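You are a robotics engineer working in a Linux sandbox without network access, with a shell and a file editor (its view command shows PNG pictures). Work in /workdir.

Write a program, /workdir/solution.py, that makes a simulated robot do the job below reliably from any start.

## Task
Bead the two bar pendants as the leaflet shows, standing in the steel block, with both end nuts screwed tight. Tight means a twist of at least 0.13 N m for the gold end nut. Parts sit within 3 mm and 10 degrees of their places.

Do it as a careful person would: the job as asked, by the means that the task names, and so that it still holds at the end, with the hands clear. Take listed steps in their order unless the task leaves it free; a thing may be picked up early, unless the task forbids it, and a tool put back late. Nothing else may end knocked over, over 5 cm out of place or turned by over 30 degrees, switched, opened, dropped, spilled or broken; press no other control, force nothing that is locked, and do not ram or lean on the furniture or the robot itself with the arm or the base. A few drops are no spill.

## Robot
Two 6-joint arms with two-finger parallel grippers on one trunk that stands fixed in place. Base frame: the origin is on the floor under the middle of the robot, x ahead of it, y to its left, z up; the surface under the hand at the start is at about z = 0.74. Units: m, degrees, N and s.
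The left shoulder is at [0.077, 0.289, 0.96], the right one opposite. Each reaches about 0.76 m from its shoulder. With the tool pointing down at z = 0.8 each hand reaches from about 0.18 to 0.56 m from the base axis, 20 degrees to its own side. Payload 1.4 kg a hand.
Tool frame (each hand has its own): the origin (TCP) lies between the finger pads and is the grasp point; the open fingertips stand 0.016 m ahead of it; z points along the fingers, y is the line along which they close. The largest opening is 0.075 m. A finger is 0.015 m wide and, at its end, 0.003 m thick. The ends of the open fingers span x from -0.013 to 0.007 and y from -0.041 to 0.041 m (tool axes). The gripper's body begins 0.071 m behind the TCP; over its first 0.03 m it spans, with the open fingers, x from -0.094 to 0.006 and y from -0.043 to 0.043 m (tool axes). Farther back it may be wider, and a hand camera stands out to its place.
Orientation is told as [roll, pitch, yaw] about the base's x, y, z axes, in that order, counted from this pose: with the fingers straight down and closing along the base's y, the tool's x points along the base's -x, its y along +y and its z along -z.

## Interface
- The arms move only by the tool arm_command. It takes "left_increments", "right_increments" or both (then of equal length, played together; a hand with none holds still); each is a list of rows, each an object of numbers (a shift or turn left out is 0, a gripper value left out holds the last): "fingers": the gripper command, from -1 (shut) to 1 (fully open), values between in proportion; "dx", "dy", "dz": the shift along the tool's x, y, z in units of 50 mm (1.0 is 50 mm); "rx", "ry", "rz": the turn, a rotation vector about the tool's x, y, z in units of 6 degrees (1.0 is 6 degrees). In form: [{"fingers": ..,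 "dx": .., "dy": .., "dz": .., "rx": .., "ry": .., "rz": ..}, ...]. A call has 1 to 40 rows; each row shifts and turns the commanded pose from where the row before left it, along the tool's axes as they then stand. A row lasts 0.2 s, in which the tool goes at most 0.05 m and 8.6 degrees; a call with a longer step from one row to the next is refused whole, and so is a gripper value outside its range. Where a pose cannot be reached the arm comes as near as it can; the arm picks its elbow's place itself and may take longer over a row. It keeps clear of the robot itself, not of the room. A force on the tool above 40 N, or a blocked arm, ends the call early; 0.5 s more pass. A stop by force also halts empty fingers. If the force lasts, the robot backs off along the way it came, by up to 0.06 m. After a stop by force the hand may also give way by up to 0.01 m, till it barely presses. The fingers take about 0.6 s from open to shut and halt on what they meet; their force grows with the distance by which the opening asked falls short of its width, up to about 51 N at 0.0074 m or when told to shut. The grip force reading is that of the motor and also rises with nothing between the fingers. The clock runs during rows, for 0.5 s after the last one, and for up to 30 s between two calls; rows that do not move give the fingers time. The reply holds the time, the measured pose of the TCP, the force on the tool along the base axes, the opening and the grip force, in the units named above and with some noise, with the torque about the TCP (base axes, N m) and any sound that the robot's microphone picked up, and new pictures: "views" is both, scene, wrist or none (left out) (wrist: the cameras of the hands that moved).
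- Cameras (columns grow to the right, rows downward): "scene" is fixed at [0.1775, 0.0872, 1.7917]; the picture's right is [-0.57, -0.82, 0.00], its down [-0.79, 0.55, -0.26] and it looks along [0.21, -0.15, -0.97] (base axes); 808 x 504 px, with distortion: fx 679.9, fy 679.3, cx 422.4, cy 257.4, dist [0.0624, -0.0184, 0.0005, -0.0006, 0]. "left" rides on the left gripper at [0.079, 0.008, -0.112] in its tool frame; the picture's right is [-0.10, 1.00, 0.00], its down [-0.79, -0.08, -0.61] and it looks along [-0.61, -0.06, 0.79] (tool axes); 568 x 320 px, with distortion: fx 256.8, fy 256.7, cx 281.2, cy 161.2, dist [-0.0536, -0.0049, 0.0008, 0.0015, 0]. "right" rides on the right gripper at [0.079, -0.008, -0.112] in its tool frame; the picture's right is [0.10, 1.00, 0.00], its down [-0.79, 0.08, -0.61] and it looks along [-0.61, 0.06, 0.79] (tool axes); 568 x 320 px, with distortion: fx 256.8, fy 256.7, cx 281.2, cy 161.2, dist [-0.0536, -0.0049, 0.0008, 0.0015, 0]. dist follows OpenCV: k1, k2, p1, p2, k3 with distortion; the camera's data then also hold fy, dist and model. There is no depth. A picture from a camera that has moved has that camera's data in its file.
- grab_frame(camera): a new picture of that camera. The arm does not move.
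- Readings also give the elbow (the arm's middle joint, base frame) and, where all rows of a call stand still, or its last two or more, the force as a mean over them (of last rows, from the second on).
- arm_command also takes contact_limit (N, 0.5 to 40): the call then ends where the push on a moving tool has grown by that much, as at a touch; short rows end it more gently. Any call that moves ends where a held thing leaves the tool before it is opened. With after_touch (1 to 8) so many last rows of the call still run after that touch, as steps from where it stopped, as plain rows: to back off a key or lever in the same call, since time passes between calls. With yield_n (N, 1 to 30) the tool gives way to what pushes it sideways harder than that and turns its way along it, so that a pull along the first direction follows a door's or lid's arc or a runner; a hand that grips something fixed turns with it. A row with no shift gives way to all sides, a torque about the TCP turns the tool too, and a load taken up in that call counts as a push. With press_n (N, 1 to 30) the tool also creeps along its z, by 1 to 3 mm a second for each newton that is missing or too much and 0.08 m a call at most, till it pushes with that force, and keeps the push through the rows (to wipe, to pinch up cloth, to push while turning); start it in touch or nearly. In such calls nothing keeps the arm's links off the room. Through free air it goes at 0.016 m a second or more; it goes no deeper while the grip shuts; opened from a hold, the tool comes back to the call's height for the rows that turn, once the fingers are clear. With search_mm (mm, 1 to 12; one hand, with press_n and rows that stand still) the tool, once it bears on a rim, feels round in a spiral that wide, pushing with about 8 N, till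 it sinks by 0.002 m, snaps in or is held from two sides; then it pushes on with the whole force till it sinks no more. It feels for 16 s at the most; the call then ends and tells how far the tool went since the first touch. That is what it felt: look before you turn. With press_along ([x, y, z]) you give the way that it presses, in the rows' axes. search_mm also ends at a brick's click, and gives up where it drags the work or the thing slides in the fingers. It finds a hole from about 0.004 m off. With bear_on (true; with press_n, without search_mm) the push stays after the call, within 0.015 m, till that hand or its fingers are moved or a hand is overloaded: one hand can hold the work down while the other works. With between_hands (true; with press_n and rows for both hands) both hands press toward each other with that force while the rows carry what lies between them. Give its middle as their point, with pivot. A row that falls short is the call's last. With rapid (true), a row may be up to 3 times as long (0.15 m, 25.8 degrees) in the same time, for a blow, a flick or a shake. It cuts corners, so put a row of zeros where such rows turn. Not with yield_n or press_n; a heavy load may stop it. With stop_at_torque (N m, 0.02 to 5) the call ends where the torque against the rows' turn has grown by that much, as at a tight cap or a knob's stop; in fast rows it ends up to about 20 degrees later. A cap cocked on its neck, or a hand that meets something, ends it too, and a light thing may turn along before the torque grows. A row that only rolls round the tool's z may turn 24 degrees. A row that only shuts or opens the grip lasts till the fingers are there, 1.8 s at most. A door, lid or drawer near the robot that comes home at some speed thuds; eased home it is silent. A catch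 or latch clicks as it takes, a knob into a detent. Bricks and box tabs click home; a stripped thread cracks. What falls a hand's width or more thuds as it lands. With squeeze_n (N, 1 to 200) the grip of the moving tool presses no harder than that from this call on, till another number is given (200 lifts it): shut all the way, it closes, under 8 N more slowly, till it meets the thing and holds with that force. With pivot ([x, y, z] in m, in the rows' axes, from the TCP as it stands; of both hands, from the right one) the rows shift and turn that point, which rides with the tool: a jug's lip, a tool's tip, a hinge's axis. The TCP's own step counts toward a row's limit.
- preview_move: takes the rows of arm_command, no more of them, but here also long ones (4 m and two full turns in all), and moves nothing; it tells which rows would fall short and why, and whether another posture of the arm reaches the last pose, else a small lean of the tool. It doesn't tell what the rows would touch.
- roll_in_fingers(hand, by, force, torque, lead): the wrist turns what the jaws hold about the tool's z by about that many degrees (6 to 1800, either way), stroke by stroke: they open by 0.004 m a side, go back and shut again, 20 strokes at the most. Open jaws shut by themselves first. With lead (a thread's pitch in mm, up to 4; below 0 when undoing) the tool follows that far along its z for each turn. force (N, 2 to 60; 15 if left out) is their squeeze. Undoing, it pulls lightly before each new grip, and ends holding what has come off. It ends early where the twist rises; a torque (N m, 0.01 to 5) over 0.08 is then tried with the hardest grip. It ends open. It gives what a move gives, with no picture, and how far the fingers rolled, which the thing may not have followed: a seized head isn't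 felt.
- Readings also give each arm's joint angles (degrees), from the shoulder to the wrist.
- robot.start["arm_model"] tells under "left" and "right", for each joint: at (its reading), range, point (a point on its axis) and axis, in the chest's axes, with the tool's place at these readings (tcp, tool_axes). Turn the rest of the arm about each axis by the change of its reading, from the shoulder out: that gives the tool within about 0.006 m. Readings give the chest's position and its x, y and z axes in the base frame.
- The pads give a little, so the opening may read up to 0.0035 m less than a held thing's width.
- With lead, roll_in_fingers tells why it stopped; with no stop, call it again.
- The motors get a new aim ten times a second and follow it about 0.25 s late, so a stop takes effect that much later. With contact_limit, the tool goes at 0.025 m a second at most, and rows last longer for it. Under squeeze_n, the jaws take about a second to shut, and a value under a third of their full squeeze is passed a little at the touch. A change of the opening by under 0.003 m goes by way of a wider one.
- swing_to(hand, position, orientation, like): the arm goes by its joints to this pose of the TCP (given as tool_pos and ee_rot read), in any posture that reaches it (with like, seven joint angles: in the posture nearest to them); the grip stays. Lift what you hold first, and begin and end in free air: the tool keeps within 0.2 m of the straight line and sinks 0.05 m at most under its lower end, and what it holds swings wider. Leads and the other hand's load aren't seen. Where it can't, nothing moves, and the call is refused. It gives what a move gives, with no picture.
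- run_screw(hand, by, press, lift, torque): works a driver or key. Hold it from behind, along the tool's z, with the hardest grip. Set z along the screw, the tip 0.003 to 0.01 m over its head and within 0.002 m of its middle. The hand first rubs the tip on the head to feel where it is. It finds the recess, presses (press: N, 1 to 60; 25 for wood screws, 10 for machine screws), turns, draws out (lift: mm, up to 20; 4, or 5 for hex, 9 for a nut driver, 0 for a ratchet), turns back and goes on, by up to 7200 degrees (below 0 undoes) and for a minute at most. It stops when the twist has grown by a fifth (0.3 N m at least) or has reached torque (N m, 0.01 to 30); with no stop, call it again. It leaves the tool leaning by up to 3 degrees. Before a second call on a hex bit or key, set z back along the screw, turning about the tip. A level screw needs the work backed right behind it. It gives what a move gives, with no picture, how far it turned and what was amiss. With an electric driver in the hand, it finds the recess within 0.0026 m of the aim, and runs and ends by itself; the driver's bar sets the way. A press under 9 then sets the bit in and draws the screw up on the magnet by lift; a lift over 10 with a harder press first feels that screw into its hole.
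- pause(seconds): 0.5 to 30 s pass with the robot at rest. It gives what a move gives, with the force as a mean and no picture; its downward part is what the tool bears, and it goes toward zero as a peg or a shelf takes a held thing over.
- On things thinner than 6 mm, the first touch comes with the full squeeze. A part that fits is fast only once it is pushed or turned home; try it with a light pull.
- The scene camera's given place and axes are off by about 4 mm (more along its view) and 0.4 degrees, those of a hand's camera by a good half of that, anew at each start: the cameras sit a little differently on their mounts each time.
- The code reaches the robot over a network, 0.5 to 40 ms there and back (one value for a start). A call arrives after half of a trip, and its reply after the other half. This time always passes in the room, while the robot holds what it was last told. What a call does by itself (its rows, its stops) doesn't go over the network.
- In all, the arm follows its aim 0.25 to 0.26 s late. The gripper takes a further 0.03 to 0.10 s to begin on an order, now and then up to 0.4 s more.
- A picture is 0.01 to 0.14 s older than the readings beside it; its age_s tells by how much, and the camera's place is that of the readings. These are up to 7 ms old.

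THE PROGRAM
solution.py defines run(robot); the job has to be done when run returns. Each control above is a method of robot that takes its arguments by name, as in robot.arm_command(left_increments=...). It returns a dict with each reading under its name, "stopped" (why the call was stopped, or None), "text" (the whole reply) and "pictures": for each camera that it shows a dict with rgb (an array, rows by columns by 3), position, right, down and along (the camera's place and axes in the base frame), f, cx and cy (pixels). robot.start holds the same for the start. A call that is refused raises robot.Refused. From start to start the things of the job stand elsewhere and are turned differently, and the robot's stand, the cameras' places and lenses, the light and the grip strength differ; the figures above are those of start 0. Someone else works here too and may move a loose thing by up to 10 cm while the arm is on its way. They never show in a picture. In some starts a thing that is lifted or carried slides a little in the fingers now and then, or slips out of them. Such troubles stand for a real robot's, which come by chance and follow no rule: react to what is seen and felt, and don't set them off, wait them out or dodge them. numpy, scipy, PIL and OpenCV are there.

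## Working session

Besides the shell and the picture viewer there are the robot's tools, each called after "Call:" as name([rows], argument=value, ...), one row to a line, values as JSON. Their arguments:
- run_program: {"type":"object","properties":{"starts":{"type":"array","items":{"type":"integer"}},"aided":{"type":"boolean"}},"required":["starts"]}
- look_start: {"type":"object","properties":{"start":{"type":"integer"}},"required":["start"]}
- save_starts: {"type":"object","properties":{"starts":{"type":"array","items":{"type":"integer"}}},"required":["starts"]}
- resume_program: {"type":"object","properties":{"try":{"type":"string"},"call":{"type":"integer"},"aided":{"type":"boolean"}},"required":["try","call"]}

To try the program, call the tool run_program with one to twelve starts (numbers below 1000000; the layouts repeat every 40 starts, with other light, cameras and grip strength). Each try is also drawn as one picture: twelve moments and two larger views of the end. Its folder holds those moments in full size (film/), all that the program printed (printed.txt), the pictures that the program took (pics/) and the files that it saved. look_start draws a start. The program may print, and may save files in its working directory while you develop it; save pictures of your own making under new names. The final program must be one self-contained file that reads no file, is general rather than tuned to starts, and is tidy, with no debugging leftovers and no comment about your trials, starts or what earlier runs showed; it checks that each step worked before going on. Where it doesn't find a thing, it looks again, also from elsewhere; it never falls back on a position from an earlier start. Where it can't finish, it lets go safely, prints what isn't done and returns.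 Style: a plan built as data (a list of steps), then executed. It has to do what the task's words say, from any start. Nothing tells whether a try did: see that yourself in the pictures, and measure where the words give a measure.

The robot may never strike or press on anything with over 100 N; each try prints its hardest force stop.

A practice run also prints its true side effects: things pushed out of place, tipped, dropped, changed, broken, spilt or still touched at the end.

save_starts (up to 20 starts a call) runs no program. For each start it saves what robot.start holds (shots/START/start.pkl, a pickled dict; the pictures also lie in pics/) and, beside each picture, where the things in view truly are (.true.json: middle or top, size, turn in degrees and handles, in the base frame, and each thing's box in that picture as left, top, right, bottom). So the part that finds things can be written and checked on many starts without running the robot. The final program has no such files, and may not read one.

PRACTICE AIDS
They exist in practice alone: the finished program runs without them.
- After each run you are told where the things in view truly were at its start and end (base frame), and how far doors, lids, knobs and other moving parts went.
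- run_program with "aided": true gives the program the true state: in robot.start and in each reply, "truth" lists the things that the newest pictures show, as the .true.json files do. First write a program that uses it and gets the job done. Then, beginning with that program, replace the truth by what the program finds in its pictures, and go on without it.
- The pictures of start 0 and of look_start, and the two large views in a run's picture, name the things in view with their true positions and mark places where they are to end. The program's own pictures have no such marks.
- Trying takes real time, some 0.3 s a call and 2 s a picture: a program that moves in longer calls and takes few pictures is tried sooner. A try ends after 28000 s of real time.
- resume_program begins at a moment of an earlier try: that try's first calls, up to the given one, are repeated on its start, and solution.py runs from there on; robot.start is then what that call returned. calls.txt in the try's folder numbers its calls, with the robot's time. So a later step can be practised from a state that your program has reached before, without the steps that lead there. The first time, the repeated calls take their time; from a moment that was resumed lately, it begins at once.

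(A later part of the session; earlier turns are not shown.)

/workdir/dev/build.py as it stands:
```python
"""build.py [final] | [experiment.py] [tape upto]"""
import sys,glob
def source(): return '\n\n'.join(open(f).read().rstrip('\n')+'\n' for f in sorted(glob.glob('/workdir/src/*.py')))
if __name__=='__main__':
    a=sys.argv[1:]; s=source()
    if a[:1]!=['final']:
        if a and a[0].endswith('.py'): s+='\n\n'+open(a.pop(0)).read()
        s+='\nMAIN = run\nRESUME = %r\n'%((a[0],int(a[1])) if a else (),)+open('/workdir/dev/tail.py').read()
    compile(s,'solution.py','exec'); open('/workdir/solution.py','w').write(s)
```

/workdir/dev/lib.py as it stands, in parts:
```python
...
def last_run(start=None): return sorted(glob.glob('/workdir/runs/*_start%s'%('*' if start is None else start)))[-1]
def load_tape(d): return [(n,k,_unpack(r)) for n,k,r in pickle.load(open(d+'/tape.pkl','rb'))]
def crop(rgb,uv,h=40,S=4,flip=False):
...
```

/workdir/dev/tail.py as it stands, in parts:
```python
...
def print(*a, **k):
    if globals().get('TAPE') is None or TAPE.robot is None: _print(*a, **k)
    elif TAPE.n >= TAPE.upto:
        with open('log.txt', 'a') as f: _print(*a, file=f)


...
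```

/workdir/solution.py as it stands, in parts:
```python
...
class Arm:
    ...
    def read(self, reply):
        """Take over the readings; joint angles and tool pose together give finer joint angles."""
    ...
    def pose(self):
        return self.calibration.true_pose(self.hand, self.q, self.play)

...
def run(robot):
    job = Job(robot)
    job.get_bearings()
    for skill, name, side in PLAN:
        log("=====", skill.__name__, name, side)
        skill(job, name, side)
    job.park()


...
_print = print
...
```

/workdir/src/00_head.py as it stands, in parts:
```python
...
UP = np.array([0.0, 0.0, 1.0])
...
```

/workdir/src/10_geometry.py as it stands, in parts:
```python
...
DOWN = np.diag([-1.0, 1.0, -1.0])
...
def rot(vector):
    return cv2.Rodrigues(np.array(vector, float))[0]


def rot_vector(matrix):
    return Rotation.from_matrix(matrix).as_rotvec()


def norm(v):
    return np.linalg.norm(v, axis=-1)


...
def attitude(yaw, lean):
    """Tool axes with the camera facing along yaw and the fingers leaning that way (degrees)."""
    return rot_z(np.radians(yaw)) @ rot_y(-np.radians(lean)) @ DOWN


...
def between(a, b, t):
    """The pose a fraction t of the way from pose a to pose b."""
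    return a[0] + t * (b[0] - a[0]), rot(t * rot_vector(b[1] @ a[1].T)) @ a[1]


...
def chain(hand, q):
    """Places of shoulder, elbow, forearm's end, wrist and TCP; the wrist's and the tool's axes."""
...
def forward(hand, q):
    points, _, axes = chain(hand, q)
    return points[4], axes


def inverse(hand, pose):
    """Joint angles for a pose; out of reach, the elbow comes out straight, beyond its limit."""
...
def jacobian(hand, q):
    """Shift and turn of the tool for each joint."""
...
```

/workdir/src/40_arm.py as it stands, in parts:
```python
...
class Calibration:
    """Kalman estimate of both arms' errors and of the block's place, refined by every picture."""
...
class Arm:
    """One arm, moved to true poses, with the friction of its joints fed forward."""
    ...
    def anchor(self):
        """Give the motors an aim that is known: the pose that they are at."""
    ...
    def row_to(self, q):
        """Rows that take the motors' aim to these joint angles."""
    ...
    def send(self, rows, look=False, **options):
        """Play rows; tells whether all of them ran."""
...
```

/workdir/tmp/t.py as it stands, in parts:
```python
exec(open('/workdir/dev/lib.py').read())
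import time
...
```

```bash
cd /workdir && cat >> dev/lib.py <<'E'
def rerun(d,patch=None,quiet=True):
    """replays a run offline with the solution.py that it ran; returns its globals"""
    s=open(d+'/solution.py').read(); G={'__name__':'x'}; exec(compile(s,'old','exec'),G)
    if quiet: G['print']=lambda *a,**k:None
    if patch: patch(G)
    G['TAPE']=G['Tape'](None,d+'/tape.pkl')
    try: G['MAIN'](G['TAPE'])
    except BaseException as e: _print('  end:',repr(e)[:100])
    return G
E
cat > tmp/t2.py <<'E'
exec(open('/workdir/dev/lib.py').read())
ALL={}
for d in sorted(glob.glob('runs/016*')):
    LOG=[]
    def patch(G):
        _f=G['Arm'].follow
        def follow(self,poses,**k):
            q0=self.q.copy(); used={s:v.copy() for s,v in self.lag.items()}
            r=_f(self,poses,**k); LOG.append(dict(n=G['TAPE'].n,hand=self.hand,travel=self.last_travel.copy(),behind=self.last_aim-self.q,q=self.q.copy(),q0=q0,used=used,step=k.get('step'),caller=sys._getframe(1).f_code.co_name,err=self.pose[0]-poses[-1][0],F=self.reply[self.hand+'_force'])); return r
        G['Arm'].follow=follow
    rerun(d,patch); ALL[d]=LOG
pickle.dump(ALL,open('tmp/lags.pkl','wb'))
for e in ALL['runs/016_start40'][12:52]: _print(e['n'],e['hand'][0],e['caller'][:2],e['step'],np.degrees(e['travel'][1:4]),np.degrees(e['q']-e['q0'])[1:4],np.degrees(e['behind'][1:4]),np.degrees([e['used'][1 if t>0 else -1][i+1] for i,t in enumerate(e['travel'][1:4])]),e['err']*1e3)
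E
python3 tmp/t2.py
```

```text
  end: Trouble('the bar did not go on')
  end: Trouble('the red was not where it had been seen')
  end: Trouble('the right arm was stopped on its way')
  end: Trouble('the bar was not where it had been seen')
  end: Trouble('the bar did not go on')
16 r go 0.042 [0. 0. 0.] [0.33 2.21 0.53] [ 0.41 -0.61  0.22] [-0.65 -0.45 -0.26] [-0.44  1.48  0.51]
17 r go 0.042 [  4.85  30.38 -43.34] [  1.55  17.44 -44.07] [ 0.74  0.32 -0.15] [ 0.72  0.45 -0.26] [ 0.48 -2.74 -0.42]
18 r go 0.006 [ 2.56  0.24 -2.51] [ 2.28  0.77 -2.63] [ 1.01 -0.09 -0.12] [ 0.72  0.43 -0.25] [-1.6  -0.68  0.03]
19 r pr 0.0025 [ 1.42  0.06 -1.6 ] [ 0.46  0.59 -1.31] [ 1.73 -0.1  -0.52] [ 0.77  0.43 -0.23] [-1.26 -0.18  5.41]
22 r go 0.008 [-2.   -1.34  3.25] [-1.36 -1.55  3.49] [-1.37 -0.24  0.1 ] [-0.65 -0.45  0.25] [-1.58  0.39 -5.11]
23 r go 0.042 [ -1.98  11.91 -12.37] [ 16.95 -38.74  22.01] [-0.26  1.02 -0.53] [-0.76  0.43 -0.23] [0.7  1.2  5.69]
24 r go 0.003 [ 1.67 -0.01 -1.18] [ 2.2  -0.51 -0.51] [ 0.23  0.72 -0.94] [ 0.77 -0.42 -0.27] [-0.64 -1.12 -1.91]
25 r go 0.006 [-0.54 -1.    1.04] [ 0.21 -1.17  1.33] [-1.36 -0.24 -0.07] [-0.69 -0.42  0.23] [-2.02 -1.32 -6.31]
26 r go 0.003 [-0.74  1.87 -2.  ] [-1.41  3.13 -2.17] [-0.06 -0.57 -0.19] [-0.79  0.52 -0.37] [-1.51 -1.19  1.49]
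27 r go 0.006 [ 0.73 -2.78  1.88] [ 0.99 -3.07  2.02] [ 0.36 -0.27  0.04] [ 0.68 -0.39  0.18] [-1.21  0.05 -2.56]
28 r go 0.003 [-0.33  1.82 -1.85] [-0.11  0.87 -0.86] [-0.82  1.47 -1.32] [-0.68  0.36 -0.34] [0.09 0.19 3.34]
29 r in 0.003 [ 0.02  2.66 -2.66] [-0.66  2.58 -2.79] [ 0.9   0.61 -0.36] [ 0.64  0.52 -0.49] [1.43 2.48 6.66]
30 r go 0.006 [ 0.53 -3.66  3.99] [ 1.46 -5.06  4.36] [-0.36  0.85 -0.21] [ 0.64 -0.37  0.16] [ 1.    0.25 -3.44]
31 r go 0.003 [-0.94  3.21 -2.45] [-1.77  5.41 -3.7 ] [ 0.22 -1.51  0.77] [-0.68  0.52 -0.49] [-1.25 -0.08 -0.99]
32 r go 0.006 [ 0.92 -3.77  2.98] [ 0.95 -3.27  2.61] [ 0.38 -0.85  0.47] [ 0.49 -0.19  0.1 ] [-0.56 -1.68 -4.1 ]
33 r go 0.003 [-0.12  1.07 -1.36] [-0.41  1.41 -1.11] [-0.19  0.05 -0.54] [-0.54  0.22 -0.3 ] [-0.93 -0.07  2.35]
34 r in 0.003 [ 0.48  1.4  -1.94] [-0.18  1.3  -1.73] [ 1.06  0.29 -0.54] [ 0.47  0.19 -0.34] [1.51 0.23 6.59]
35 r go 0.006 [ 0.58 -3.71  3.69] [ 0.97 -2.7   2.96] [ 0.02 -1.47  0.89] [ 0.47 -0.29  0.16] [-2.78 -1.21 -9.76]
36 r go 0.003 [-1.15  2.31 -2.12] [-1.15  2.96 -2.52] [-0.48 -0.29  0.08] [-0.54  0.19 -0.34] [ 0.16 -0.47 -1.55]
37 r in 0.003 [ 0.23  1.01 -1.25] [-0.2   0.64 -0.86] [ 0.77  0.5  -0.66] [ 0.4   0.12 -0.28] [1.11 0.49 5.75]
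38 r go 0.006 [ 0.25 -3.24  3.41] [ 0.91 -3.24  3.16] [-0.32 -0.62  0.51] [ 0.4  -0.47  0.27] [-0.8  -1.29 -7.43]
39 r go 0.003 [ 0.46 -0.38 -0.69] [ 0.04  0.03 -1.2 ] [ 0.83 -0.9   0.24] [ 0.4  -0.49 -0.28] [1.44 0.81 2.42]
40 r go 0.006 [ 0.49 -2.22  2.28] [ 0.28 -1.06  1.37] [ 0.62 -1.68  1.21] [ 0.4  -0.49  0.3 ] [-0.6  -0.19 -3.4 ]
41 r go 0.003 [ 0.15  0.65 -0.86] [-0.13  0.53 -0.76] [ 0.68  0.4  -0.29] [ 0.4   0.12 -0.2 ] [1.68 0.38 4.42]
42 r go 0.006 [ 0.39 -1.55  1.67] [ 1.05 -1.97  2.17] [-0.3  -0.42 -0.07] [ 0.4  -0.67  0.44] [-2.36 -1.55 -5.64]
43 r go 0.003 [-0.77  2.09 -2.28] [-0.82  1.61 -1.85] [-0.42  0.81 -0.63] [-0.53  0.16 -0.21] [0.95 0.77 4.09]
44 r go 0.006 [ 0.18 -1.19  1.35] [ 0.75 -1.62  1.59] [-0.23 -0.36  0.12] [ 0.4  -0.63  0.36] [-1.69 -0.27 -4.79]
45 r in 0.003 [-0.62  3.76 -3.75] [-1.19  3.8  -3.41] [ 0.12  0.38 -0.61] [-0.52  0.26 -0.28] [0.91 0.13 6.33]
46 r go 0.006 [ 0.66 -3.92  3.67] [ 1.72 -5.9   4.39] [-0.72  1.22 -0.4 ] [ 0.4  -0.59  0.33] [ 1.05  0.98 -1.86]
47 r go 0.003 [-1.79  5.47 -3.5 ] [-2.16  6.52 -4.  ] [-0.08 -0.62  0.22] [-0.52  0.26 -0.28] [-0.04 -0.86 -0.02]
48 r in 0.003 [ 0.57  0.68 -1.2 ] [-0.11  0.49 -0.9 ] [ 0.85  0.32 -0.5 ] [ 0.23  0.13 -0.2 ] [1.05 0.98 7.15]
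49 r go 0.006 [ 0.58 -3.59  3.58] [ 1.06 -3.25  2.91] [-0.31 -0.83  0.89] [ 0.23 -0.32  0.22] [-0.64 -0.29 -7.25]
50 r go 0.003 [-1.79  3.99 -2.77] [-1.3   3.96 -3.78] [-0.88  0.32  0.82] [-0.45  0.13 -0.2 ] [ 4.27  0.93 -2.28]
51 r go 0.006 [-0.51 -1.34  2.64] [ 0.31 -1.61  2.87] [-1.34 -0.29  0.08] [-0.51 -0.4   0.32] [-1.73 -2.39 -7.92]
52 r go 0.003 [-0.8   1.64 -1.85] [-0.61  1.13 -1.14] [-0.76  0.83 -0.75] [-0.64  0.16 -0.05] [ 0.2  -0.92  1.76]
53 r go 0.006 [-0.21 -0.86  0.92] [ 0.04 -1.02  0.83] [-0.91 -0.39  0.36] [-0.66 -0.38  0.28] [-0.11 -0.54 -2.53]
54 r go 0.003 [-0.18  1.52 -1.54] [-0.19  0.82 -0.85] [-0.64  1.12 -0.83] [-0.66  0.26 -0.15] [0.87 0.33 4.1 ]
55 r go 0.006 [-0.07 -0.67  0.94] [ 0.41 -1.13  1.34] [-1.13 -0.09 -0.12] [-0.66 -0.38  0.29] [-1.57 -0.96 -3.8 ]
56 r in 0.003 [-0.25  3.25 -3.65] [-0.51  2.18 -2.58] [-0.33  1.62 -1.32] [-0.66  0.39 -0.26] [1.39 1.23 8.58]
57 r go 0.006 [ 0.04 -2.17  2.63] [ 0.45 -1.5   2.12] [-0.32 -1.18  0.73] [ 0.15 -0.34  0.23] [-1.84 -2.01 -8.38]
```

```bash
cd /workdir && grep -v "look\|hold\|sighted" runs/016_start44/log.txt | cut -c1-110 | sed -n 1,140p
```

```text
16 46 board [ 0.37 -0.06  0.  ] [ 0.38 -0.05  0.  ]
16 46 ===== seat bar left
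16 46 grip bar [ 0.42 -0.23  0.77] right [11. 21.] [ 1.   0.  12.1] True
19 55 touch 1.8
20 55 off [ 4.19  1.64 -1.69]
22 58 touch 1.6
23 58 off [ 0.64  0.86 -1.62]
24 60 shut 12.8
26 65   over [-0.19  1.11 10.68]
27 67   near [ 0.18 -1.94  2.88]
29 69   near [ 1.42 -0.66  4.73]
31 71   near [ 0.32 -2.43  4.13]
33 74   in [0. 0.] [-1.99 -1.43  1.43]
34 76   over [-0.57 -1.8  10.77]
35 77   near [-1.49 -0.71  1.78]
37 79   near [-0.02 -0.28  1.62]
38 81   in [0. 0.] [0.63 0.83 1.25]
39 82   over [-0.2  -1.72 11.49]
40 84   near [-2.27 -1.44  1.93]
42 86   near [-1.76 -0.78  3.21]
43 87   in [-1.3  0. ] [-1.18  0.63  0.65]
44 89   over [-0.86 -0.74 12.36]
45 90   near [ 1.   -1.48  3.53]
47 93   near [ 1.03 -1.59  2.95]
49 95   near [ 0.36 -1.76  2.32]
51 98   in [1.3 0. ] [ 1.76 -0.93  1.49]
52 99   over [ 0.45 -1.4  11.8 ]
53 101   near [-2.33 -3.47  1.59]
55 103   near [-2.17 -1.89  1.81]
57 106   near [ 0.03 -1.61  3.56]
59 109   in [0. 0.] [-0.01 -0.3  -1.  ]
60 110   over [ 1.14  1.38 13.43]
61 112   near [-3.38 -0.45  2.44]
62 113   in [-2.6  0. ] [-2.58 -0.46  1.42]
63 115   over [-2.37 -0.3  12.46]
64 116   near [5.89 0.7  4.57]
66 119   near [ 1.23 -0.57  1.7 ]
68 121   near [ 0.79 -1.68  2.9 ]
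70 124   in [2.6 0. ] [ 0.23 -0.31 -7.32]
71 126 seated [0.14 0.03 5.89]
73 128 rod [-0.33 -0.62 -0.01] 0.88
73 128 ===== seat bar right
73 128 grip bar [ 0.42 -0.29  0.77] right [ 2. 21.] [ 1.   0.  12.1] True
76 136 touch 2.1
77 136 off [ 3.68  0.31 -1.58]
79 138 touch 1.6
80 138 off [-0.62  0.65 -1.73]
81 140 shut 12.9
83 146   over [-0.54  1.78  9.44]
84 147   near [-0.67 -0.85  2.19]
86 150   near [-1.32  0.23  2.7 ]
88 152   near [-1.48  0.33  2.49]
90 155   in [0. 0.] [-1.36  0.26 -5.43]
91 157 seated [-0.5  -0.11  5.74]
93 160 rod [-1.36 -0.32 -0.02] 0.92
93 160 ===== string red left
93 160 grip red [0.42 0.33 0.75] left [ 5. 21.] [ 1.    0.   11.57] True
100 174 touch -7.5
101 174 off [10.2  -2.36  0.73]
103 177 touch 0.1
104 177 off [1.43 0.12 0.43]
105 179 shut 14.1
107 185 rod [-0.34  0.99 -0.02] 0.97
107 185   over [-2.93 -0.61 12.48]
108 187   near [-1.09  0.14  2.71]
110 189   near [-0.09 -0.06  3.55]
111 191   in [0. 0.] [ 0.66  0.01 -4.03]
112 193 lowered [-0.43  0.42  1.71]
114 195 ===== string green right
114 195 grip green [0.28 0.   0.76] left [-54.  21.] [ 1.    0.   11.57] True
117 202 touch 0.8
118 202 off [ 0.31  0.35 -0.72]
119 204 shut 14.4
121 209 rod [-0.39  0.52 -0.01] 0.95
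121 209   over [-0.52 -6.33 16.14]
122 211   near [ 0.28 -1.3   5.56]
124 213   near [-0.12 -0.97  2.95]
125 214   in [0. 0.] [3.53 0.5  0.61]
126 216 rod [-0.1   0.43 -0.01] 0.84
126 216   over [-0.34 -1.22 10.83]
127 217   near [0.99 0.61 3.07]
129 220   near [0.64 0.26 4.45]
130 221   in [0. 0.] [-1.02  0.48 -5.52]
131 223 lowered [-0.61  0.16 -1.82]
133 226 ===== string white left
133 226 grip white [0.21 0.08 0.75] left [-41.  -0.] [-0.  0. 10.] False
136 242 touch 2.0
137 242 off [ 2.11 -0.46 -0.66]
138 244 shut 13.6
142 253 grip white [0.39 0.05 0.76] left [-37.  21.] [ 1.    0.   11.57] True
145 260 touch 0.8
146 260 off [ 2.02  1.82 -0.65]
147 262 shut 13.5
149 267 rod [-0.38  0.92 -0.01] 0.95
149 267   over [ 0.08 -0.62 11.47]
150 269   near [-0.3   0.45  2.4 ]
151 270   in [0. 0.] [-0.25  0.05 -3.59]
152 272 lowered [-0.78 -0.22 -1.5 ]
154 275 ===== string blue right
154 275 grip blue [0.41 0.12 0.76] left [-27.  21.] [ 1.    0.   11.57] True
157 282 touch 1.6
158 282 off [ 2.06  0.82 -1.05]
159 284 shut 14.0
161 289 rod [ 0.27 -0.48  0.  ] 0.84
161 289   over [-1.52 -1.86 13.35]
162 291   near [ 0.17 -0.52  3.3 ]
163 292   in [0. 0.] [-0.41 -0.74 -5.68]
164 294 lowered [ 0.94 -0.61 -0.61]
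166 297 ===== string black left
166 297 grip black [0.51 0.06 0.75] left [-28.  25.] [ 1.18  0.   11.72] True
169 304 touch 1.4
170 304 off [ 0.24  0.1  -1.27]
171 306 shut 14.5
173 312 rod [-0.05  0.38 -0.01] 0.97
173 312   over [-1.44 -0.78 16.45]
174 313   near [-1.99 -0.6   1.32]
176 316   near [0.52 0.37 3.17]
177 317   in [0. 0.] [-0.44 -0.66 -4.93]
178 319 lowered [-0.4   0.24 -0.05]
180 321 ===== string yellow right
180 321 grip yellow [ 0.44 -0.2   0.76] right [30. 21.] [ 1.    0.   11.57] True
184 334 touch 1.7
185 334 off [-0.12 -0.59 -0.9 ]
186 336 shut 13.6
188 341 rod [-0.75 -0.73 -0.02] 0.79
188 341   over [-0.12 -0.71 13.72]
189 343   near [ 0.3  -0.35  3.31]
190 344   in [0. 0.] [ 0.44  0.34 -4.25]
191 346 lowered [0.54 0.41 0.31]
193 349 ===== string white left
193 349 grip white [ 0.44 -0.03  0.76] left [-41.  17.] [ 0.82  0.   11.37] True
197 362 touch 1.8
198 362 off [ 0.29  0.23 -1.41]
199 364 shut 13.3
201 369 rod [ 0.05  0.48 -0.01] 0.94
201 369   over [ 2.01 -2.09 15.28]
202 371   near [0.2  0.62 3.01]
203 372   in [0. 0.] [-0.82 -0.15 -6.3 ]
204 373 lowered [-1.22  0.27 -2.31]
206 376 ===== string blue right
```

```bash
cd /workdir && cat > tmp/t3.py <<'E'
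exec(open('/workdir/dev/lib.py').read())
def cmdpose(T,hand):
    """integrates commanded pose"""
    out={}; aim=None
    for i,(n,k,r) in enumerate(T):
        if n=='swing_to' and k['hand']==hand: aim=(np.array(k['position']),Rotation.from_euler('xyz',k['orientation'],degrees=True).as_matrix()@DOWN)
        if n=='arm_command' and hand+'_increments' in k:
            for w in k[hand+'_increments']:
                p,R=aim; aim=(p+R@np.array([w.get(c,0) for c in('dx','dy','dz')])*.05,R@rot(np.radians([6*w.get(c,0) for c in('rx','ry','rz')])))
            out[i]=aim
    return out
class RB: pass
K=np.array([80,80,80,10,10,10.])
if __name__=='__main__':
  T=load_tape('runs/016_start40'); C=cmdpose(T,'right'); rb=RB(); rb.start=T[0][2]; a=Arm(rb,'right',None)
  for i in sorted(C)[5:42]:
    r=T[i][2]; a.read(r); qa=inverse('right',C[i]); J=jacobian('right',a.q)
    tau=J.T@np.r_[r['right_force'],r['right_moment']]
    p,R=forward('right',a.q)
    _print(i,len(T[i][1]['right_increments']),'%.1f'%(r['t']-[x[2]['t'] for x in T[:i] if 't' in x[2]][-1]),'q3 %.0f'%np.degrees(a.q[2]),'behind',np.degrees(qa-a.q)[:4],'tau',np.degrees(-tau/K)[:4],'cart',(C[i][0]-p)*1e3,r['right_force'])
E
python3 tmp/t3.py; python3 - <<'E'
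exec(open('/workdir/dev/lib.py').read())
T=load_tape('/workdir/runs/016_start40'); _print(T[35][2]['text'])
E
```

```text
16 10 2.8 q3 -31 behind [-0.02  0.41 -0.61  0.22] tau [ 0.42 -0.62 -1.12 -6.4 ] cart [ 1.8  -1.96  0.48] [-5.5, -0.9, -1.6]
17 22 5.2 q3 -13 behind [-0.11  0.74  0.32 -0.15] tau [0.15 0.49 0.36 0.71] cart [-2.82 -2.22 -7.25] [0.6, -0.3, 1.4]
18 5 1.7 q3 -13 behind [ 0.34  1.01 -0.09 -0.12] tau [ 0.07  0.33  0.05 -1.08] cart [-2.43  0.93 -7.59] [-0.6, -0.4, 1.4]
19 6 1.8 q3 -12 behind [ 0.29  1.73 -0.1  -0.52] tau [ 0.03  1.1   0.5  -0.37] cart [ -3.14   0.33 -13.19] [-0.5, -0.3, 3.6]
21 2 1.9 q3 -12 behind [ 0.23  1.63  0.12 -0.61] tau [ 0.14  0.92  0.12 -2.56] cart [ -3.42  -1.08 -13.29] [-2.0, -1.0, 3.7]
22 6 1.7 q3 -14 behind [-0.01 -1.37 -0.24  0.1 ] tau [-0.04 -0.63 -0.25  0.66] cart [ 5.22 -0.73 12.1 ] [0.5, 0.2, -2.2]
23 16 4.0 q3 -53 behind [-0.14 -0.26  1.02 -0.53] tau [ 0.17 -0.73 -0.99 -7.04] cart [-0.3  -1.97 -2.31] [-3.6, -3.3, -0.6]
24 7 2.1 q3 -53 behind [-0.31  0.23  0.72 -0.94] tau [-0.41  0.47  0.41  1.93] cart [ 2.31 -2.71 -5.12] [0.6, 1.7, 0.9]
25 3 1.2 q3 -54 behind [-0.09 -1.36 -0.24 -0.07] tau [-0.04 -0.6  -0.49 -2.13] cart [ 3.52  3.26 13.55] [-1.3, -0.8, -1.2]
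26 2 0.9 q3 -51 behind [-0.27 -0.06 -0.57 -0.19] tau [-0.08  0.01 -0.01 -0.19] cart [3.55 1.19 3.27] [-0.2, 0.2, 0.1]
27 3 1.1 q3 -54 behind [ 0.03  0.36 -0.27  0.04] tau [ 0.13  0.11  0.03 -0.32] cart [ 0.33 -0.25 -1.9 ] [0.1, -0.4, 0.4]
28 3 1.1 q3 -53 behind [-0.27 -0.82  1.47 -1.32] tau [-0.15 -0.04 -0.2  -2.12] cart [ 2.09 -0.58  0.92] [-1.3, -0.5, 0.4]
29 5 1.5 q3 -51 behind [ 0.15  0.9   0.61 -0.36] tau [ 0.21 -0.63 -1.03 -7.73] cart [ -3.05  -2.28 -10.85] [-4.1, -3.8, 0.0]
30 4 1.4 q3 -56 behind [-0.25 -0.36  0.85 -0.21] tau [-0.3   0.07  0.25  2.45] cart [-0.17 -2.67 -0.71] [1.1, 1.7, -0.3]
31 3 1.3 q3 -50 behind [ 0.23  0.22 -1.51  0.77] tau [ 0.16 -0.36 -0.35 -1.83] cart [1.6  2.78 4.97] [-0.8, -1.1, -0.6]
32 3 1.1 q3 -54 behind [-0.19  0.38 -0.85  0.47] tau [-0.18  0.03  0.35  3.7 ] cart [ 1.58 -0.83  0.44] [2.0, 2.0, -0.7]
33 3 1.1 q3 -52 behind [ 0.23 -0.19  0.05 -0.54] tau [ 0.36 -0.48 -0.61 -4.14] cart [1.06 2.73 1.71] [-1.6, -2.4, -0.4]
34 5 1.5 q3 -51 behind [-0.22  1.06  0.29 -0.54] tau [-0.07  1.04  0.72  2.15] cart [ -1.12  -1.79 -10.88] [1.0, 0.9, 2.4]
35 4 1.4 q3 -54 behind [ 0.22  0.02 -1.47  0.89] tau [-0.4  -0.36 -0.38 -2.24] cart [1.1  2.74 6.59] [-1.9, -0.2, -0.5]
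36 3 1.3 q3 -51 behind [ 0.37 -0.48 -0.29  0.08] tau [ 0.16 -0.5  -0.3  -0.5 ] cart [-0.45  4.43  5.69] [0.0, -0.6, -1.3]
37 4 1.3 q3 -50 behind [ 0.24  0.77  0.5  -0.66] tau [ 0.29  0.06 -0.17 -2.23] cart [-2.31  0.14 -9.06] [-0.8, -1.5, 0.7]
38 4 1.3 q3 -53 behind [-0.24 -0.32 -0.62  0.51] tau [-0.17  0.45  0.4   2.02] cart [1.66 0.22 5.67] [0.8, 1.2, 0.8]
39 3 1.3 q3 -53 behind [-0.28  0.83 -0.9   0.24] tau [-0.16  0.01  0.07  0.7 ] cart [ 1.74 -1.45 -3.34] [0.2, 0.7, -0.1]
40 2 0.9 q3 -54 behind [ 0.12  0.62 -1.68  1.21] tau [-0.17 -0.01  0.26  3.07] cart [-0.9   1.79  1.92] [1.4, 1.7, -0.7]
41 3 1.1 q3 -54 behind [-0.05  0.68  0.4  -0.29] tau [-0.32  0.13  0.1   0.33] cart [-1.39 -1.91 -7.99] [-0.2, 0.8, 0.3]
42 2 0.9 q3 -56 behind [-0.11 -0.3  -0.42 -0.07] tau [  0.07  -0.7   -1.33 -11.36] cart [2.32 1.64 4.69] [-6.6, -5.1, 0.5]
43 3 1.2 q3 -54 behind [ 0.13 -0.42  0.81 -0.63] tau [ 0.07 -0.43 -0.49 -3.18] cart [0.21 0.27 0.24] [-1.6, -1.5, -0.5]
44 2 0.9 q3 -56 behind [-0.11 -0.23 -0.36  0.12] tau [ 0.2  -0.78 -0.86 -5.4 ] cart [1.38 0.96 3.77] [-2.8, -2.7, -1.0]
45 5 1.5 q3 -52 behind [-0.24  0.12  0.38 -0.61] tau [-0.13 -0.32 -0.74 -6.49] cart [ 2.78 -2.73 -2.55] [-3.9, -2.5, 0.6]
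46 4 1.3 q3 -58 behind [ 0.3  -0.72  1.22 -0.4 ] tau [0.19 0.46 0.69 5.49] cart [-1.99  0.1   0.9 ] [3.4, 1.9, 0.1]
47 5 1.7 q3 -51 behind [ 0.35 -0.08 -0.62  0.22] tau [ 0.01 -0.33 -0.28 -1.32] cart [0.28 3.19 3.65] [-0.6, -0.5, -0.6]
48 4 1.3 q3 -51 behind [ 0.32  0.85  0.32 -0.5 ] tau [-0.02  0.25  0.25  1.34] cart [-3.91  2.32 -9.08] [0.8, 0.6, 0.4]
49 4 1.4 q3 -54 behind [ 0.14 -0.31 -0.83  0.89] tau [-0.61  0.05  0.19  1.92] cart [ 0.69 -0.02  6.52] [0.0, 2.0, -0.3]
50 2 1.1 q3 -50 behind [ 0.48 -0.88  0.32  0.82] tau [0.27 0.56 1.11 8.97] cart [-4.06  1.23  6.09] [5.6, 3.3, -0.5]
51 3 1.3 q3 -52 behind [ 0.4  -1.34 -0.29  0.08] tau [ 0.26 -1.12 -1.36 -8.77] cart [ 0.53  6.42 13.45] [-4.6, -4.4, -1.2]
52 2 0.9 q3 -51 behind [ 0.37 -0.76  0.83 -0.75] tau [0.04 0.46 0.67 4.67] cart [-0.21  3.04  3.29] [3.0, 2.0, 0.3]
53 2 1.0 q3 -52 behind [ 0.33 -0.91 -0.39  0.36] tau [ 0.12  0.34  1.1  10.15] cart [-0.44  4.83  9.99] [6.2, 4.4, -1.2]
t: 78.2
left_tool_pos: [0.2124, 0.4241, 0.9771]
left_ee_rot: [0.2, -11.7, 35.9]
left_force: [-0.2, 0.3, 0.4]
left_moment: [0.02, -0.04, 0.01]
left_opening: 0.0749
left_grip_force: 0.1
left_joint angles: [-38.8, -17.9, 0.0, 119.4, 66.8, 89.6, -2.8]
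left_elbow: [0.0123, 0.2622, 1.2113]
right_tool_pos: [0.4885, 0.0255, 0.8049]
right_ee_rot: [-2.1, -16.2, 15.0]
right_force: [-1.9, -0.2, -0.5]
right_moment: [0.01, -0.01, 0.02]
right_opening: 0.0126
right_grip_force: 29.5
right_joint angles: [38.0, 68.9, 0.0, 36.3, 60.6, 98.2, 22.3]
right_elbow: [0.271, -0.1376, 1.0557]
right joints allow a turn about the tool's z of: [90.0, -140.0]
chest position: [-0.0001, -0.0001, 0.9601]
chest axes: [[1.0, 0.0, 0.0], [0.0, 1.0, 0.0], [0.0, 0.0, 1.0]]
```

```bash
cd /workdir && cat > tmp/e.py <<'E'
def run(robot):
    cal=Calibration(); a=Arm(robot,'right',cal); a.anchor()
    p0=np.array([.56,-.3,.93]); R=attitude(0,20)
    # find radius with q3=-50
    while np.degrees(inverse('right',(p0,R))[2])>-48: p0[0]+=.001
    q0=inverse('right',(p0,R)); a.send(a.row_to(q0))
    def rad(q): # radial wrist distance
        pts=chain('right',q)[0]; return norm(pts[2]-pts[0])*1e3
    def show(tag,L): print(tag,np.array(L))
    def val(): return rad(a.q)-rad(inverse('right',a.aim))
    def to(dx,n): 
        s=a.aim; rows=[]
        for i in range(n): rows+=a.row_to(inverse('right',(s[0]+(p0+[dx,0,0]-s[0])*(i+1)/n,R)))
        return rows
    L=[]
    for i in range(8): a.send([{'dx':0.}]); L.append(val())
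    show('still1',L); L=[]
    for i in range(5): a.send([{'dx':0.}]*8); L.append(val())
    show('still8',L); L=[]
    for i in range(4): a.read(robot.pause(seconds=1)); L.append(val())
    show('pause',L)
    for n,still,kw in ((1,0,{}),(5,0,{}),(5,3,{}),(15,0,{}),(3,0,dict(contact_limit=30))):
        L=[]
        for i in range(8):
            a.send(to(-.012,1)); a.send(to(0,n)+[{'dx':0.}]*still,**kw); L.append(val())
        show(f'out n={n} still={still} {kw}',L)
    ang=Rotation.from_matrix(R@DOWN).as_euler('xyz',degrees=True).tolist(); L=[]
    for i in range(8):
        a.read(robot.swing_to(hand='right',position=(p0-[.012,0,0]).tolist(),orientation=ang)); t=a.reply['t']
        a.read(robot.swing_to(hand='right',position=p0.tolist(),orientation=ang)); a.aim=(p0.copy(),R); L.append(val())
    show('swing %.1f s'%(a.reply['t']-t),L); L=[]
    for i in range(24):
        a.send(to(-.0005*(i+1),1)); L.append(val())
    show('creep',L)
E
python3 dev/build.py tmp/e.py
```

```text
(no output)
```

Call:
run_program(starts=[40], aided=true)

```text
start 40: the program ran to its end; ended at 157 s after 139 calls; force stops 0; side effects: none; picture: runs/017_start40/film.png
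truly, at the start (base frame, m): gold pendant bar middle [0.525, -0.17, 0.79], turned -90.0 degrees; red bead middle [0.317, -0.056, 0.746], turned 160.0 degrees; white bead middle [0.613, -0.058, 0.746], turned 157.0 degrees; black bead middle [0.569, 0.19, 0.756], turned -10.0 degrees; white bead middle [0.319, 0.063, 0.746], turned -89.0 degrees; gold pendant bar middle [0.525, -0.23, 0.79], turned -90.0 degrees; green bead middle [0.381, 0.014, 0.756], turned -43.0 degrees; blue bead middle [0.396, -0.035, 0.756], turned 72.0 degrees; yellow bead middle [0.618, 0.28, 0.746], turned 27.0 degrees; blue bead middle [0.406, -0.088, 0.756], turned -42.0 degrees; gold end nut middle [0.424, -0.139, 0.758], turned -21.0 degrees; gold end nut middle [0.597, -0.272, 0.748], turned 168.0 degrees; purple bead middle [0.42, 0.222, 0.756], turned -90.0 degrees; steel beading block middle [0.485, 0.0, 0.763], turned -90.0 degrees; pink bead middle [0.475, 0.27, 0.756], turned -90.0 degrees; grey beading board middle [0.475, 0.0, 0.752], turned -90.0 degrees
truly, at the end (base frame, m): gold pendant bar middle [0.525, -0.17, 0.79], turned -90.0 degrees; red bead middle [0.317, -0.056, 0.746], turned 160.0 degrees; white bead middle [0.613, -0.058, 0.746], turned 157.0 degrees; black bead middle [0.569, 0.19, 0.756], turned -10.0 degrees; white bead middle [0.319, 0.063, 0.746], turned -89.0 degrees; gold pendant bar middle [0.525, -0.23, 0.79], turned -90.0 degrees; green bead middle [0.381, 0.014, 0.756], turned -43.0 degrees; blue bead middle [0.396, -0.035, 0.756], turned 72.0 degrees; yellow bead middle [0.618, 0.28, 0.746], turned 27.0 degrees; blue bead middle [0.406, -0.088, 0.756], turned -42.0 degrees; gold end nut middle [0.424, -0.139, 0.758], turned -21.0 degrees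; gold end nut middle [0.597, -0.272, 0.748], turned 168.0 degrees; purple bead middle [0.42, 0.222, 0.756], turned -90.0 degrees; teal display cloth middle [0.655, -0.535, 0.766]; steel beading block middle [0.485, 0.0, 0.763], turned -90.0 degrees; pink bead middle [0.475, 0.27, 0.756], turned -90.0 degrees
calls 139 pictures 0
```

```bash
cd /workdir && cat runs/017_start40/log.txt
```

```text
still1 [0.72 0.61 0.57 0.57 0.57 0.57 0.57 0.57]
still8 [0.57 0.57 0.47 0.47 0.49]
pause [0.49 0.49 0.49 0.49]
out n=1 still=0 {} [ 0.36  0.46 -0.53 -2.34 -0.94 -0.42 -0.19 -0.68]
out n=5 still=0 {} [-1.29 -1.3  -0.25 -0.29 -0.19 -0.07  0.17  0.61]
out n=5 still=3 {} [1.08 0.57 0.99 1.36 1.01 1.45 1.72 2.37]
out n=15 still=0 {} [2.88 3.45 3.77 5.38 6.25 6.78 7.35 8.32]
out n=3 still=0 {'contact_limit': 30} [7.97 8.78 8.12 8.99 8.98 8.26 9.06 8.77]
swing 0.8 s [-0.4  -0.06  0.16  0.47  0.17  0.72  0.04 -0.3 ]
creep [ 0.16  0.61  0.43  0.55  0.38 -0.83 -0.38  0.07  0.09  0.54 -0.23 -0.12 -0.51 -0.07  0.39 -0.36  0.12 -0.37  0.09  0.54 -0.2   0.25  0.6  -0.17]
```

```bash
cd /workdir && cat > tmp/t4.py <<'E'
exec(open('/workdir/tmp/t3.py').read().split("if __name__")[0])
T=load_tape('runs/017_start40'); C=cmdpose(T,'right'); rb=RB(); rb.start=T[0][2]; a=Arm(rb,'right',None)
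for i in sorted(C):
    r=T[i][2]; a.read(r); qa=inverse('right',C[i]); p,R=forward('right',a.q)
    if 19<i<100 and (i%4==1 or 66<i<76): _print(i,len(T[i][1]['right_increments']),'q-aim',np.degrees(a.q-qa),'cart',(p-C[i][0])*1e3,np.degrees(rot_vector(R@C[i][1].T)))
_print(T[69][1]['right_increments'][:2]); _print(T[68][1]); _print(T[69][2]['text'][-400:])
E
python3 tmp/t4.py; sed -n 68,71p runs/017_start40/calls.txt | cut -c1-600
```

```text
21 1 q-aim [-0.15 -0.8  -0.33 -0.25  0.5   0.22] cart [ 2.5  -0.11  8.82] [ 0.39 -1.38  0.23]
25 1 q-aim [-0.21 -0.96  0.48 -0.79  0.49  0.2 ] cart [ 2.15 -0.6   6.5 ] [ 0.39 -1.27  0.15]
29 1 q-aim [-0.14 -1.26  0.85 -0.61  0.49  0.21] cart [0.29 0.02 7.08] [ 0.38 -1.03  0.23]
33 1 q-aim [-0.12 -1.21  0.17 -0.54  0.49  0.2 ] cart [ 2.21  0.2  10.02] [ 0.38 -1.58  0.24]
37 5 q-aim [-0.1  -1.01  1.16 -0.55  0.49  0.19] cart [-1.12  0.39  3.31] [ 0.39 -0.41  0.25]
41 5 q-aim [-0.09 -0.59  0.23 -0.11  0.49  0.19] cart [-0.03  0.49  4.06] [ 0.39 -0.47  0.26]
45 5 q-aim [-0.12 -0.66  0.18 -0.1   0.49  0.2 ] cart [0.13 0.2  4.89] [ 0.39 -0.58  0.24]
49 5 q-aim [-0.09 -0.52 -0.16  0.24  0.43  0.19] cart [-0.24  0.3   5.1 ] [ 0.34 -0.43  0.24]
53 8 q-aim [-0.09 -0.21 -1.01  0.58  0.43  0.19] cart [1.04 0.3  6.53] [ 0.34 -0.64  0.24]
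57 8 q-aim [-0.03 -0.12 -0.91  0.6   0.41  0.11] cart [0.6  0.82 5.2 ] [ 0.35 -0.43  0.22]
61 8 q-aim [-0.02 -0.27 -0.93  0.6   0.42  0.11] cart [0.72 0.91 6.59] [ 0.35 -0.6   0.22]
65 8 q-aim [-0.02  0.24 -1.61  1.01  0.42  0.11] cart [1.05 0.91 5.3 ] [ 0.35 -0.36  0.22]
67 8 q-aim [-0.03  0.48 -2.26  1.24  0.41  0.11] cart [2.06 0.82 6.3 ] [ 0.35 -0.53  0.22]
68 1 q-aim [-0.02  1.81 -1.86  0.86  0.41  0.11] cart [ 2.18  0.91 -6.48] [0.35 0.81 0.22]
69 15 q-aim [ 0.01  0.75 -2.76  1.44  0.37  0.09] cart [2.79 1.09 6.4 ] [ 0.32 -0.58  0.22]
70 1 q-aim [-0.22  1.8  -2.04  0.68  0.41  0.11] cart [ 3.62 -0.79 -5.37] [0.36 0.44 0.02]
71 15 q-aim [-0.04  1.08 -3.34  1.76  0.37  0.12] cart [3.18 0.62 6.2 ] [ 0.3 -0.5  0.2]
72 1 q-aim [-0.    2.5  -2.73  1.09  0.37  0.1 ] cart [ 4.02  1.   -8.07] [0.31 0.85 0.21]
73 15 q-aim [-0.02  1.28 -3.67  1.84  0.37  0.11] cart [3.83 0.81 6.09] [ 0.31 -0.56  0.21]
74 1 q-aim [-0.03  2.45 -3.34  1.12  0.37  0.11] cart [ 6.14  0.71 -4.6 ] [0.31 0.23 0.2 ]
75 15 q-aim [-0.06  2.28 -5.42  2.57  0.38  0.12] cart [5.92 0.49 5.61] [ 0.32 -0.57  0.19]
77 15 q-aim [-0.08  2.7  -6.42  3.16  0.37  0.09] cart [6.41 0.28 6.52] [ 0.32 -0.57  0.13]
81 15 q-aim [-0.04  3.46 -7.75  3.67  0.37  0.12] cart [8.08 0.62 6.19] [ 0.3  -0.63  0.2 ]
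85 3 q-aim [-0.02  3.69 -8.55  4.14  0.37  0.11] cart [8.45 0.81 7.8 ] [ 0.31 -0.73  0.21]
89 3 q-aim [-0.11  4.34 -8.75  4.48  0.37  0.1 ] cart [ 7.3  -0.    2.78] [0.31 0.08 0.11]
93 3 q-aim [ 0.03  4.67 -9.91  5.09  0.32  0.08] cart [8.15 1.09 5.22] [ 0.27 -0.15  0.21]
97 3 q-aim [ -0.02   4.99 -10.03   5.46   0.31   0.11] cart [6.8  0.61 2.72] [0.26 0.42 0.19]
[{'dx': -0.015035081932574397, 'dy': -9.934172052720815e-19, 'dz': 0.005472322293205924, 'rx': 0.0, 'ry': 0.0, 'rz': 0.0}, {'dx': -0.015035081932573448, 'dy': -9.934172052719144e-19, 'dz': 0.005472322293215029, 'rx': 0.0, 'ry': 0.0, 'rz': 0.0}]
{'right_increments': [{'dx': 0.22552622898861974, 'dy': 1.490125807908074e-17, 'dz': -0.08208483439815638, 'rx': 0.0, 'ry': 0.0, 'rz': 0.0}], 'views': 'none'}
: [0.3, -20.6, 0.1]
right_force: [-8.1, -0.6, -2.7]
right_moment: [0.04, -0.08, 0.03]
right_opening: 0.075
right_grip_force: 0.1
right_joint angles: [0.0, 52.1, 0.0, 39.2, 68.2, 89.6, -0.1]
right_elbow: [0.2894, -0.3022, 1.1219]
right joints allow a turn about the tool's z of: [120.0, -120.0]
chest position: [-0.0001, -0.0001, 0.9601]
chest axes: [[1.0, 0.0, 0.0], [0.0, 1.0, 0.0], [0.0, 0.0, 1.0]]
68 78.4 s arm_command
69 82.0 s arm_command
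70 82.7 s arm_command
71 86.3 s arm_command
```

```bash
cd /workdir && cat > tmp/e.py <<'E'
def rows_to(self,q):
    goal = forward(self.hand, q); start = self.aim
    n = int(max(norm(goal[0] - start[0]) / 0.048, norm(rot_vector(goal[1] @ start[1].T)) / 0.145)) + 1
    rows = []
    for i in range(n):
        p, R = between(start, goal, (i + 1) / n)
        shift=((p - self.aim[0]) @ self.aim[1]).round(4); turn=np.degrees(rot_vector(self.aim[1].T @ R)).round(1)
        rows.append(dict(zip(("dx", "dy", "dz", "rx", "ry", "rz"), np.r_[shift/.05,turn/6].tolist())))
        self.aim = self.aim[0]+self.aim[1]@shift, self.aim[1]@rot(np.radians(turn))
    return rows
Arm.row_to=rows_to
def run(robot):
    cal=Calibration(); a=Arm(robot,'right',cal); a.anchor()
    def R_(): return forward('right',a.q)[1]
    a.send([{'rz':.5}])
    for v,n in ((.149,40),(.0349,160),(.1049,160)):
        R0=R_(); a.send([{'rz':v/6}]*n); print('rz',v,n,v*n,np.degrees(rot_vector(R0.T@R_())))
    a.anchor()
    for q3 in (-45,-15):
        p0=np.array([.40,-.3,.90]); R=attitude(0,20)
        while np.degrees(inverse('right',(p0,R))[2])>q3: p0[0]+=.001
        def to(d,n): 
            s=a.aim; rows=[]
            for i in range(n): rows+=a.row_to(inverse('right',(s[0]+(p0+d-s[0])*(i+1)/n,R)))
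            return rows
        a.send(to(0*UP,8)); a.anchor(); print('p0',p0)
        for n,still in ((1,0),(4,0),(4,2),(12,0)):
            L=[];Q=[]
            for i in range(8):
                a.send(to(.03*UP,1)); a.send(to(0*UP,n)+[{'dx':0.}]*still); L.append((forward('right',a.q)[0]-a.aim[0])*1e3); Q.append(np.degrees(inverse('right',a.aim)-a.q))
            print(q3,n,still,'cart',np.mean(L,0),np.std(L,0),'lag',np.mean(Q,0),np.std(Q,0)); print('      q3',np.array(Q)[:,2])
E
python3 dev/build.py tmp/e.py
```

```text
(no output)
```

Call:
run_program(starts=[40], aided=true)

```text
start 40: the program ran to its end; ended at 239 s after 144 calls; force stops 0; side effects: none; picture: runs/018_start40/film.png
truly, at the start (base frame, m): gold pendant bar middle [0.525, -0.17, 0.79], turned -90.0 degrees; red bead middle [0.317, -0.056, 0.746], turned 160.0 degrees; white bead middle [0.613, -0.058, 0.746], turned 157.0 degrees; black bead middle [0.569, 0.19, 0.756], turned -10.0 degrees; white bead middle [0.319, 0.063, 0.746], turned -89.0 degrees; gold pendant bar middle [0.525, -0.23, 0.79], turned -90.0 degrees; green bead middle [0.381, 0.014, 0.756], turned -43.0 degrees; blue bead middle [0.396, -0.035, 0.756], turned 72.0 degrees; yellow bead middle [0.618, 0.28, 0.746], turned 27.0 degrees; blue bead middle [0.406, -0.088, 0.756], turned -42.0 degrees; gold end nut middle [0.424, -0.139, 0.758], turned -21.0 degrees; gold end nut middle [0.597, -0.272, 0.748], turned 168.0 degrees; purple bead middle [0.42, 0.222, 0.756], turned -90.0 degrees; steel beading block middle [0.485, 0.0, 0.763], turned -90.0 degrees; pink bead middle [0.475, 0.27, 0.756], turned -90.0 degrees; grey beading board middle [0.475, 0.0, 0.752], turned -90.0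 degrees
truly, at the end (base frame, m): gold pendant bar middle [0.525, -0.17, 0.79], turned -90.0 degrees; red bead middle [0.317, -0.056, 0.746], turned 160.0 degrees; white bead middle [0.613, -0.058, 0.746], turned 157.0 degrees; black bead middle [0.569, 0.19, 0.756], turned -10.0 degrees; white bead middle [0.319, 0.063, 0.746], turned -89.0 degrees; gold pendant bar middle [0.525, -0.23, 0.79], turned -90.0 degrees; green bead middle [0.381, 0.014, 0.756], turned -43.0 degrees; blue bead middle [0.396, -0.035, 0.756], turned 72.0 degrees; yellow bead middle [0.618, 0.28, 0.746], turned 27.0 degrees; blue bead middle [0.406, -0.088, 0.756], turned -42.0 degrees; gold end nut middle [0.424, -0.139, 0.758], turned -21.0 degrees; gold end nut middle [0.597, -0.272, 0.748], turned 168.0 degrees; purple bead middle [0.42, 0.222, 0.756], turned -90.0 degrees; steel beading block middle [0.485, 0.0, 0.763], turned -90.0 degrees; teal display cloth middle [0.655, -0.535, 0.766]; pink bead middle [0.475, 0.27, 0.756], turned -90.0 degrees
calls 144 pictures 0
```

```bash
cd /workdir && cat runs/018_start40/log.txt
```

```text
rz 0.149 40 5.96 [-0.1   0.07  5.78]
rz 0.0349 160 5.584 [ 0.01 -0.07  4.99]
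rz 0.1049 160 16.784 [ 0.03  0.04 15.82]
p0 [ 0.58 -0.3   0.9 ]
-45 1 0 cart [ 0.04 -0.6  -2.59] [2.59 0.43 2.16] lag [ 0.14  0.37 -1.29  1.1  -0.3  -0.19] [0.05 0.57 1.29 0.54 0.03 0.04]
      q3 [ 0.21 -0.62  0.4  -0.48 -3.36 -2.78 -1.94 -1.77]
-45 4 0 cart [-2.1   0.24 -0.56] [1.51 0.24 2.44] lag [ 0.04  0.21 -0.45 -0.14 -0.26 -0.16] [0.03 0.1  0.49 0.22 0.01 0.01]
      q3 [-0.52  0.11 -0.47 -0.53  0.35 -0.36 -0.77 -1.38]
-45 4 2 cart [-3.97  0.26 -3.33] [1.48 0.26 2.51] lag [ 0.04  0.15 -0.9  -0.17 -0.26 -0.15] [0.03 0.2  0.51 0.19 0.   0.01]
      q3 [-0.78 -0.93 -0.62 -1.18 -1.49  0.12 -0.71 -1.6 ]
-45 12 0 cart [0.28 0.47 0.17] [0.49 0.24 1.49] lag [ 0.01 -0.24  0.49 -0.31 -0.22 -0.14] [0.03 0.1  0.36 0.21 0.01 0.02]
      q3 [ 0.23  0.38  0.72  0.61 -0.08  0.51  0.29  1.24]
p0 [ 0.53 -0.3   0.9 ]
-15 1 0 cart [1.64 0.88 1.42] [0.53 0.57 0.93] lag [-0.03 -0.19  0.6  -0.24 -0.25 -0.11] [0.07 0.09 0.11 0.12 0.02 0.01]
      q3 [0.46 0.74 0.55 0.58 0.83 0.58 0.55 0.54]
-15 4 0 cart [0.83 0.44 2.71] [0.46 0.48 0.76] lag [ 0.02  0.04  0.53 -0.41 -0.24 -0.13] [0.06 0.02 0.17 0.09 0.02 0.02]
      q3 [0.39 0.28 0.4  0.67 0.83 0.48 0.69 0.53]
-15 4 2 cart [0.03 0.34 1.78] [0.56 0.33 0.71] lag [ 0.03  0.15  0.16 -0.2  -0.22 -0.12] [0.04 0.03 0.19 0.1  0.   0.01]
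      q3 [ 0.37  0.15  0.34  0.3   0.01  0.06 -0.23  0.24]
-15 12 0 cart [0.79 0.3  3.44] [0.59 0.2  1.13] lag [ 0.03  0.18  0.45 -0.36 -0.21 -0.13] [0.02 0.04 0.28 0.17 0.   0.01]
      q3 [ 0.69  0.28 -0.05  0.75  0.42  0.4   0.28  0.84]
```

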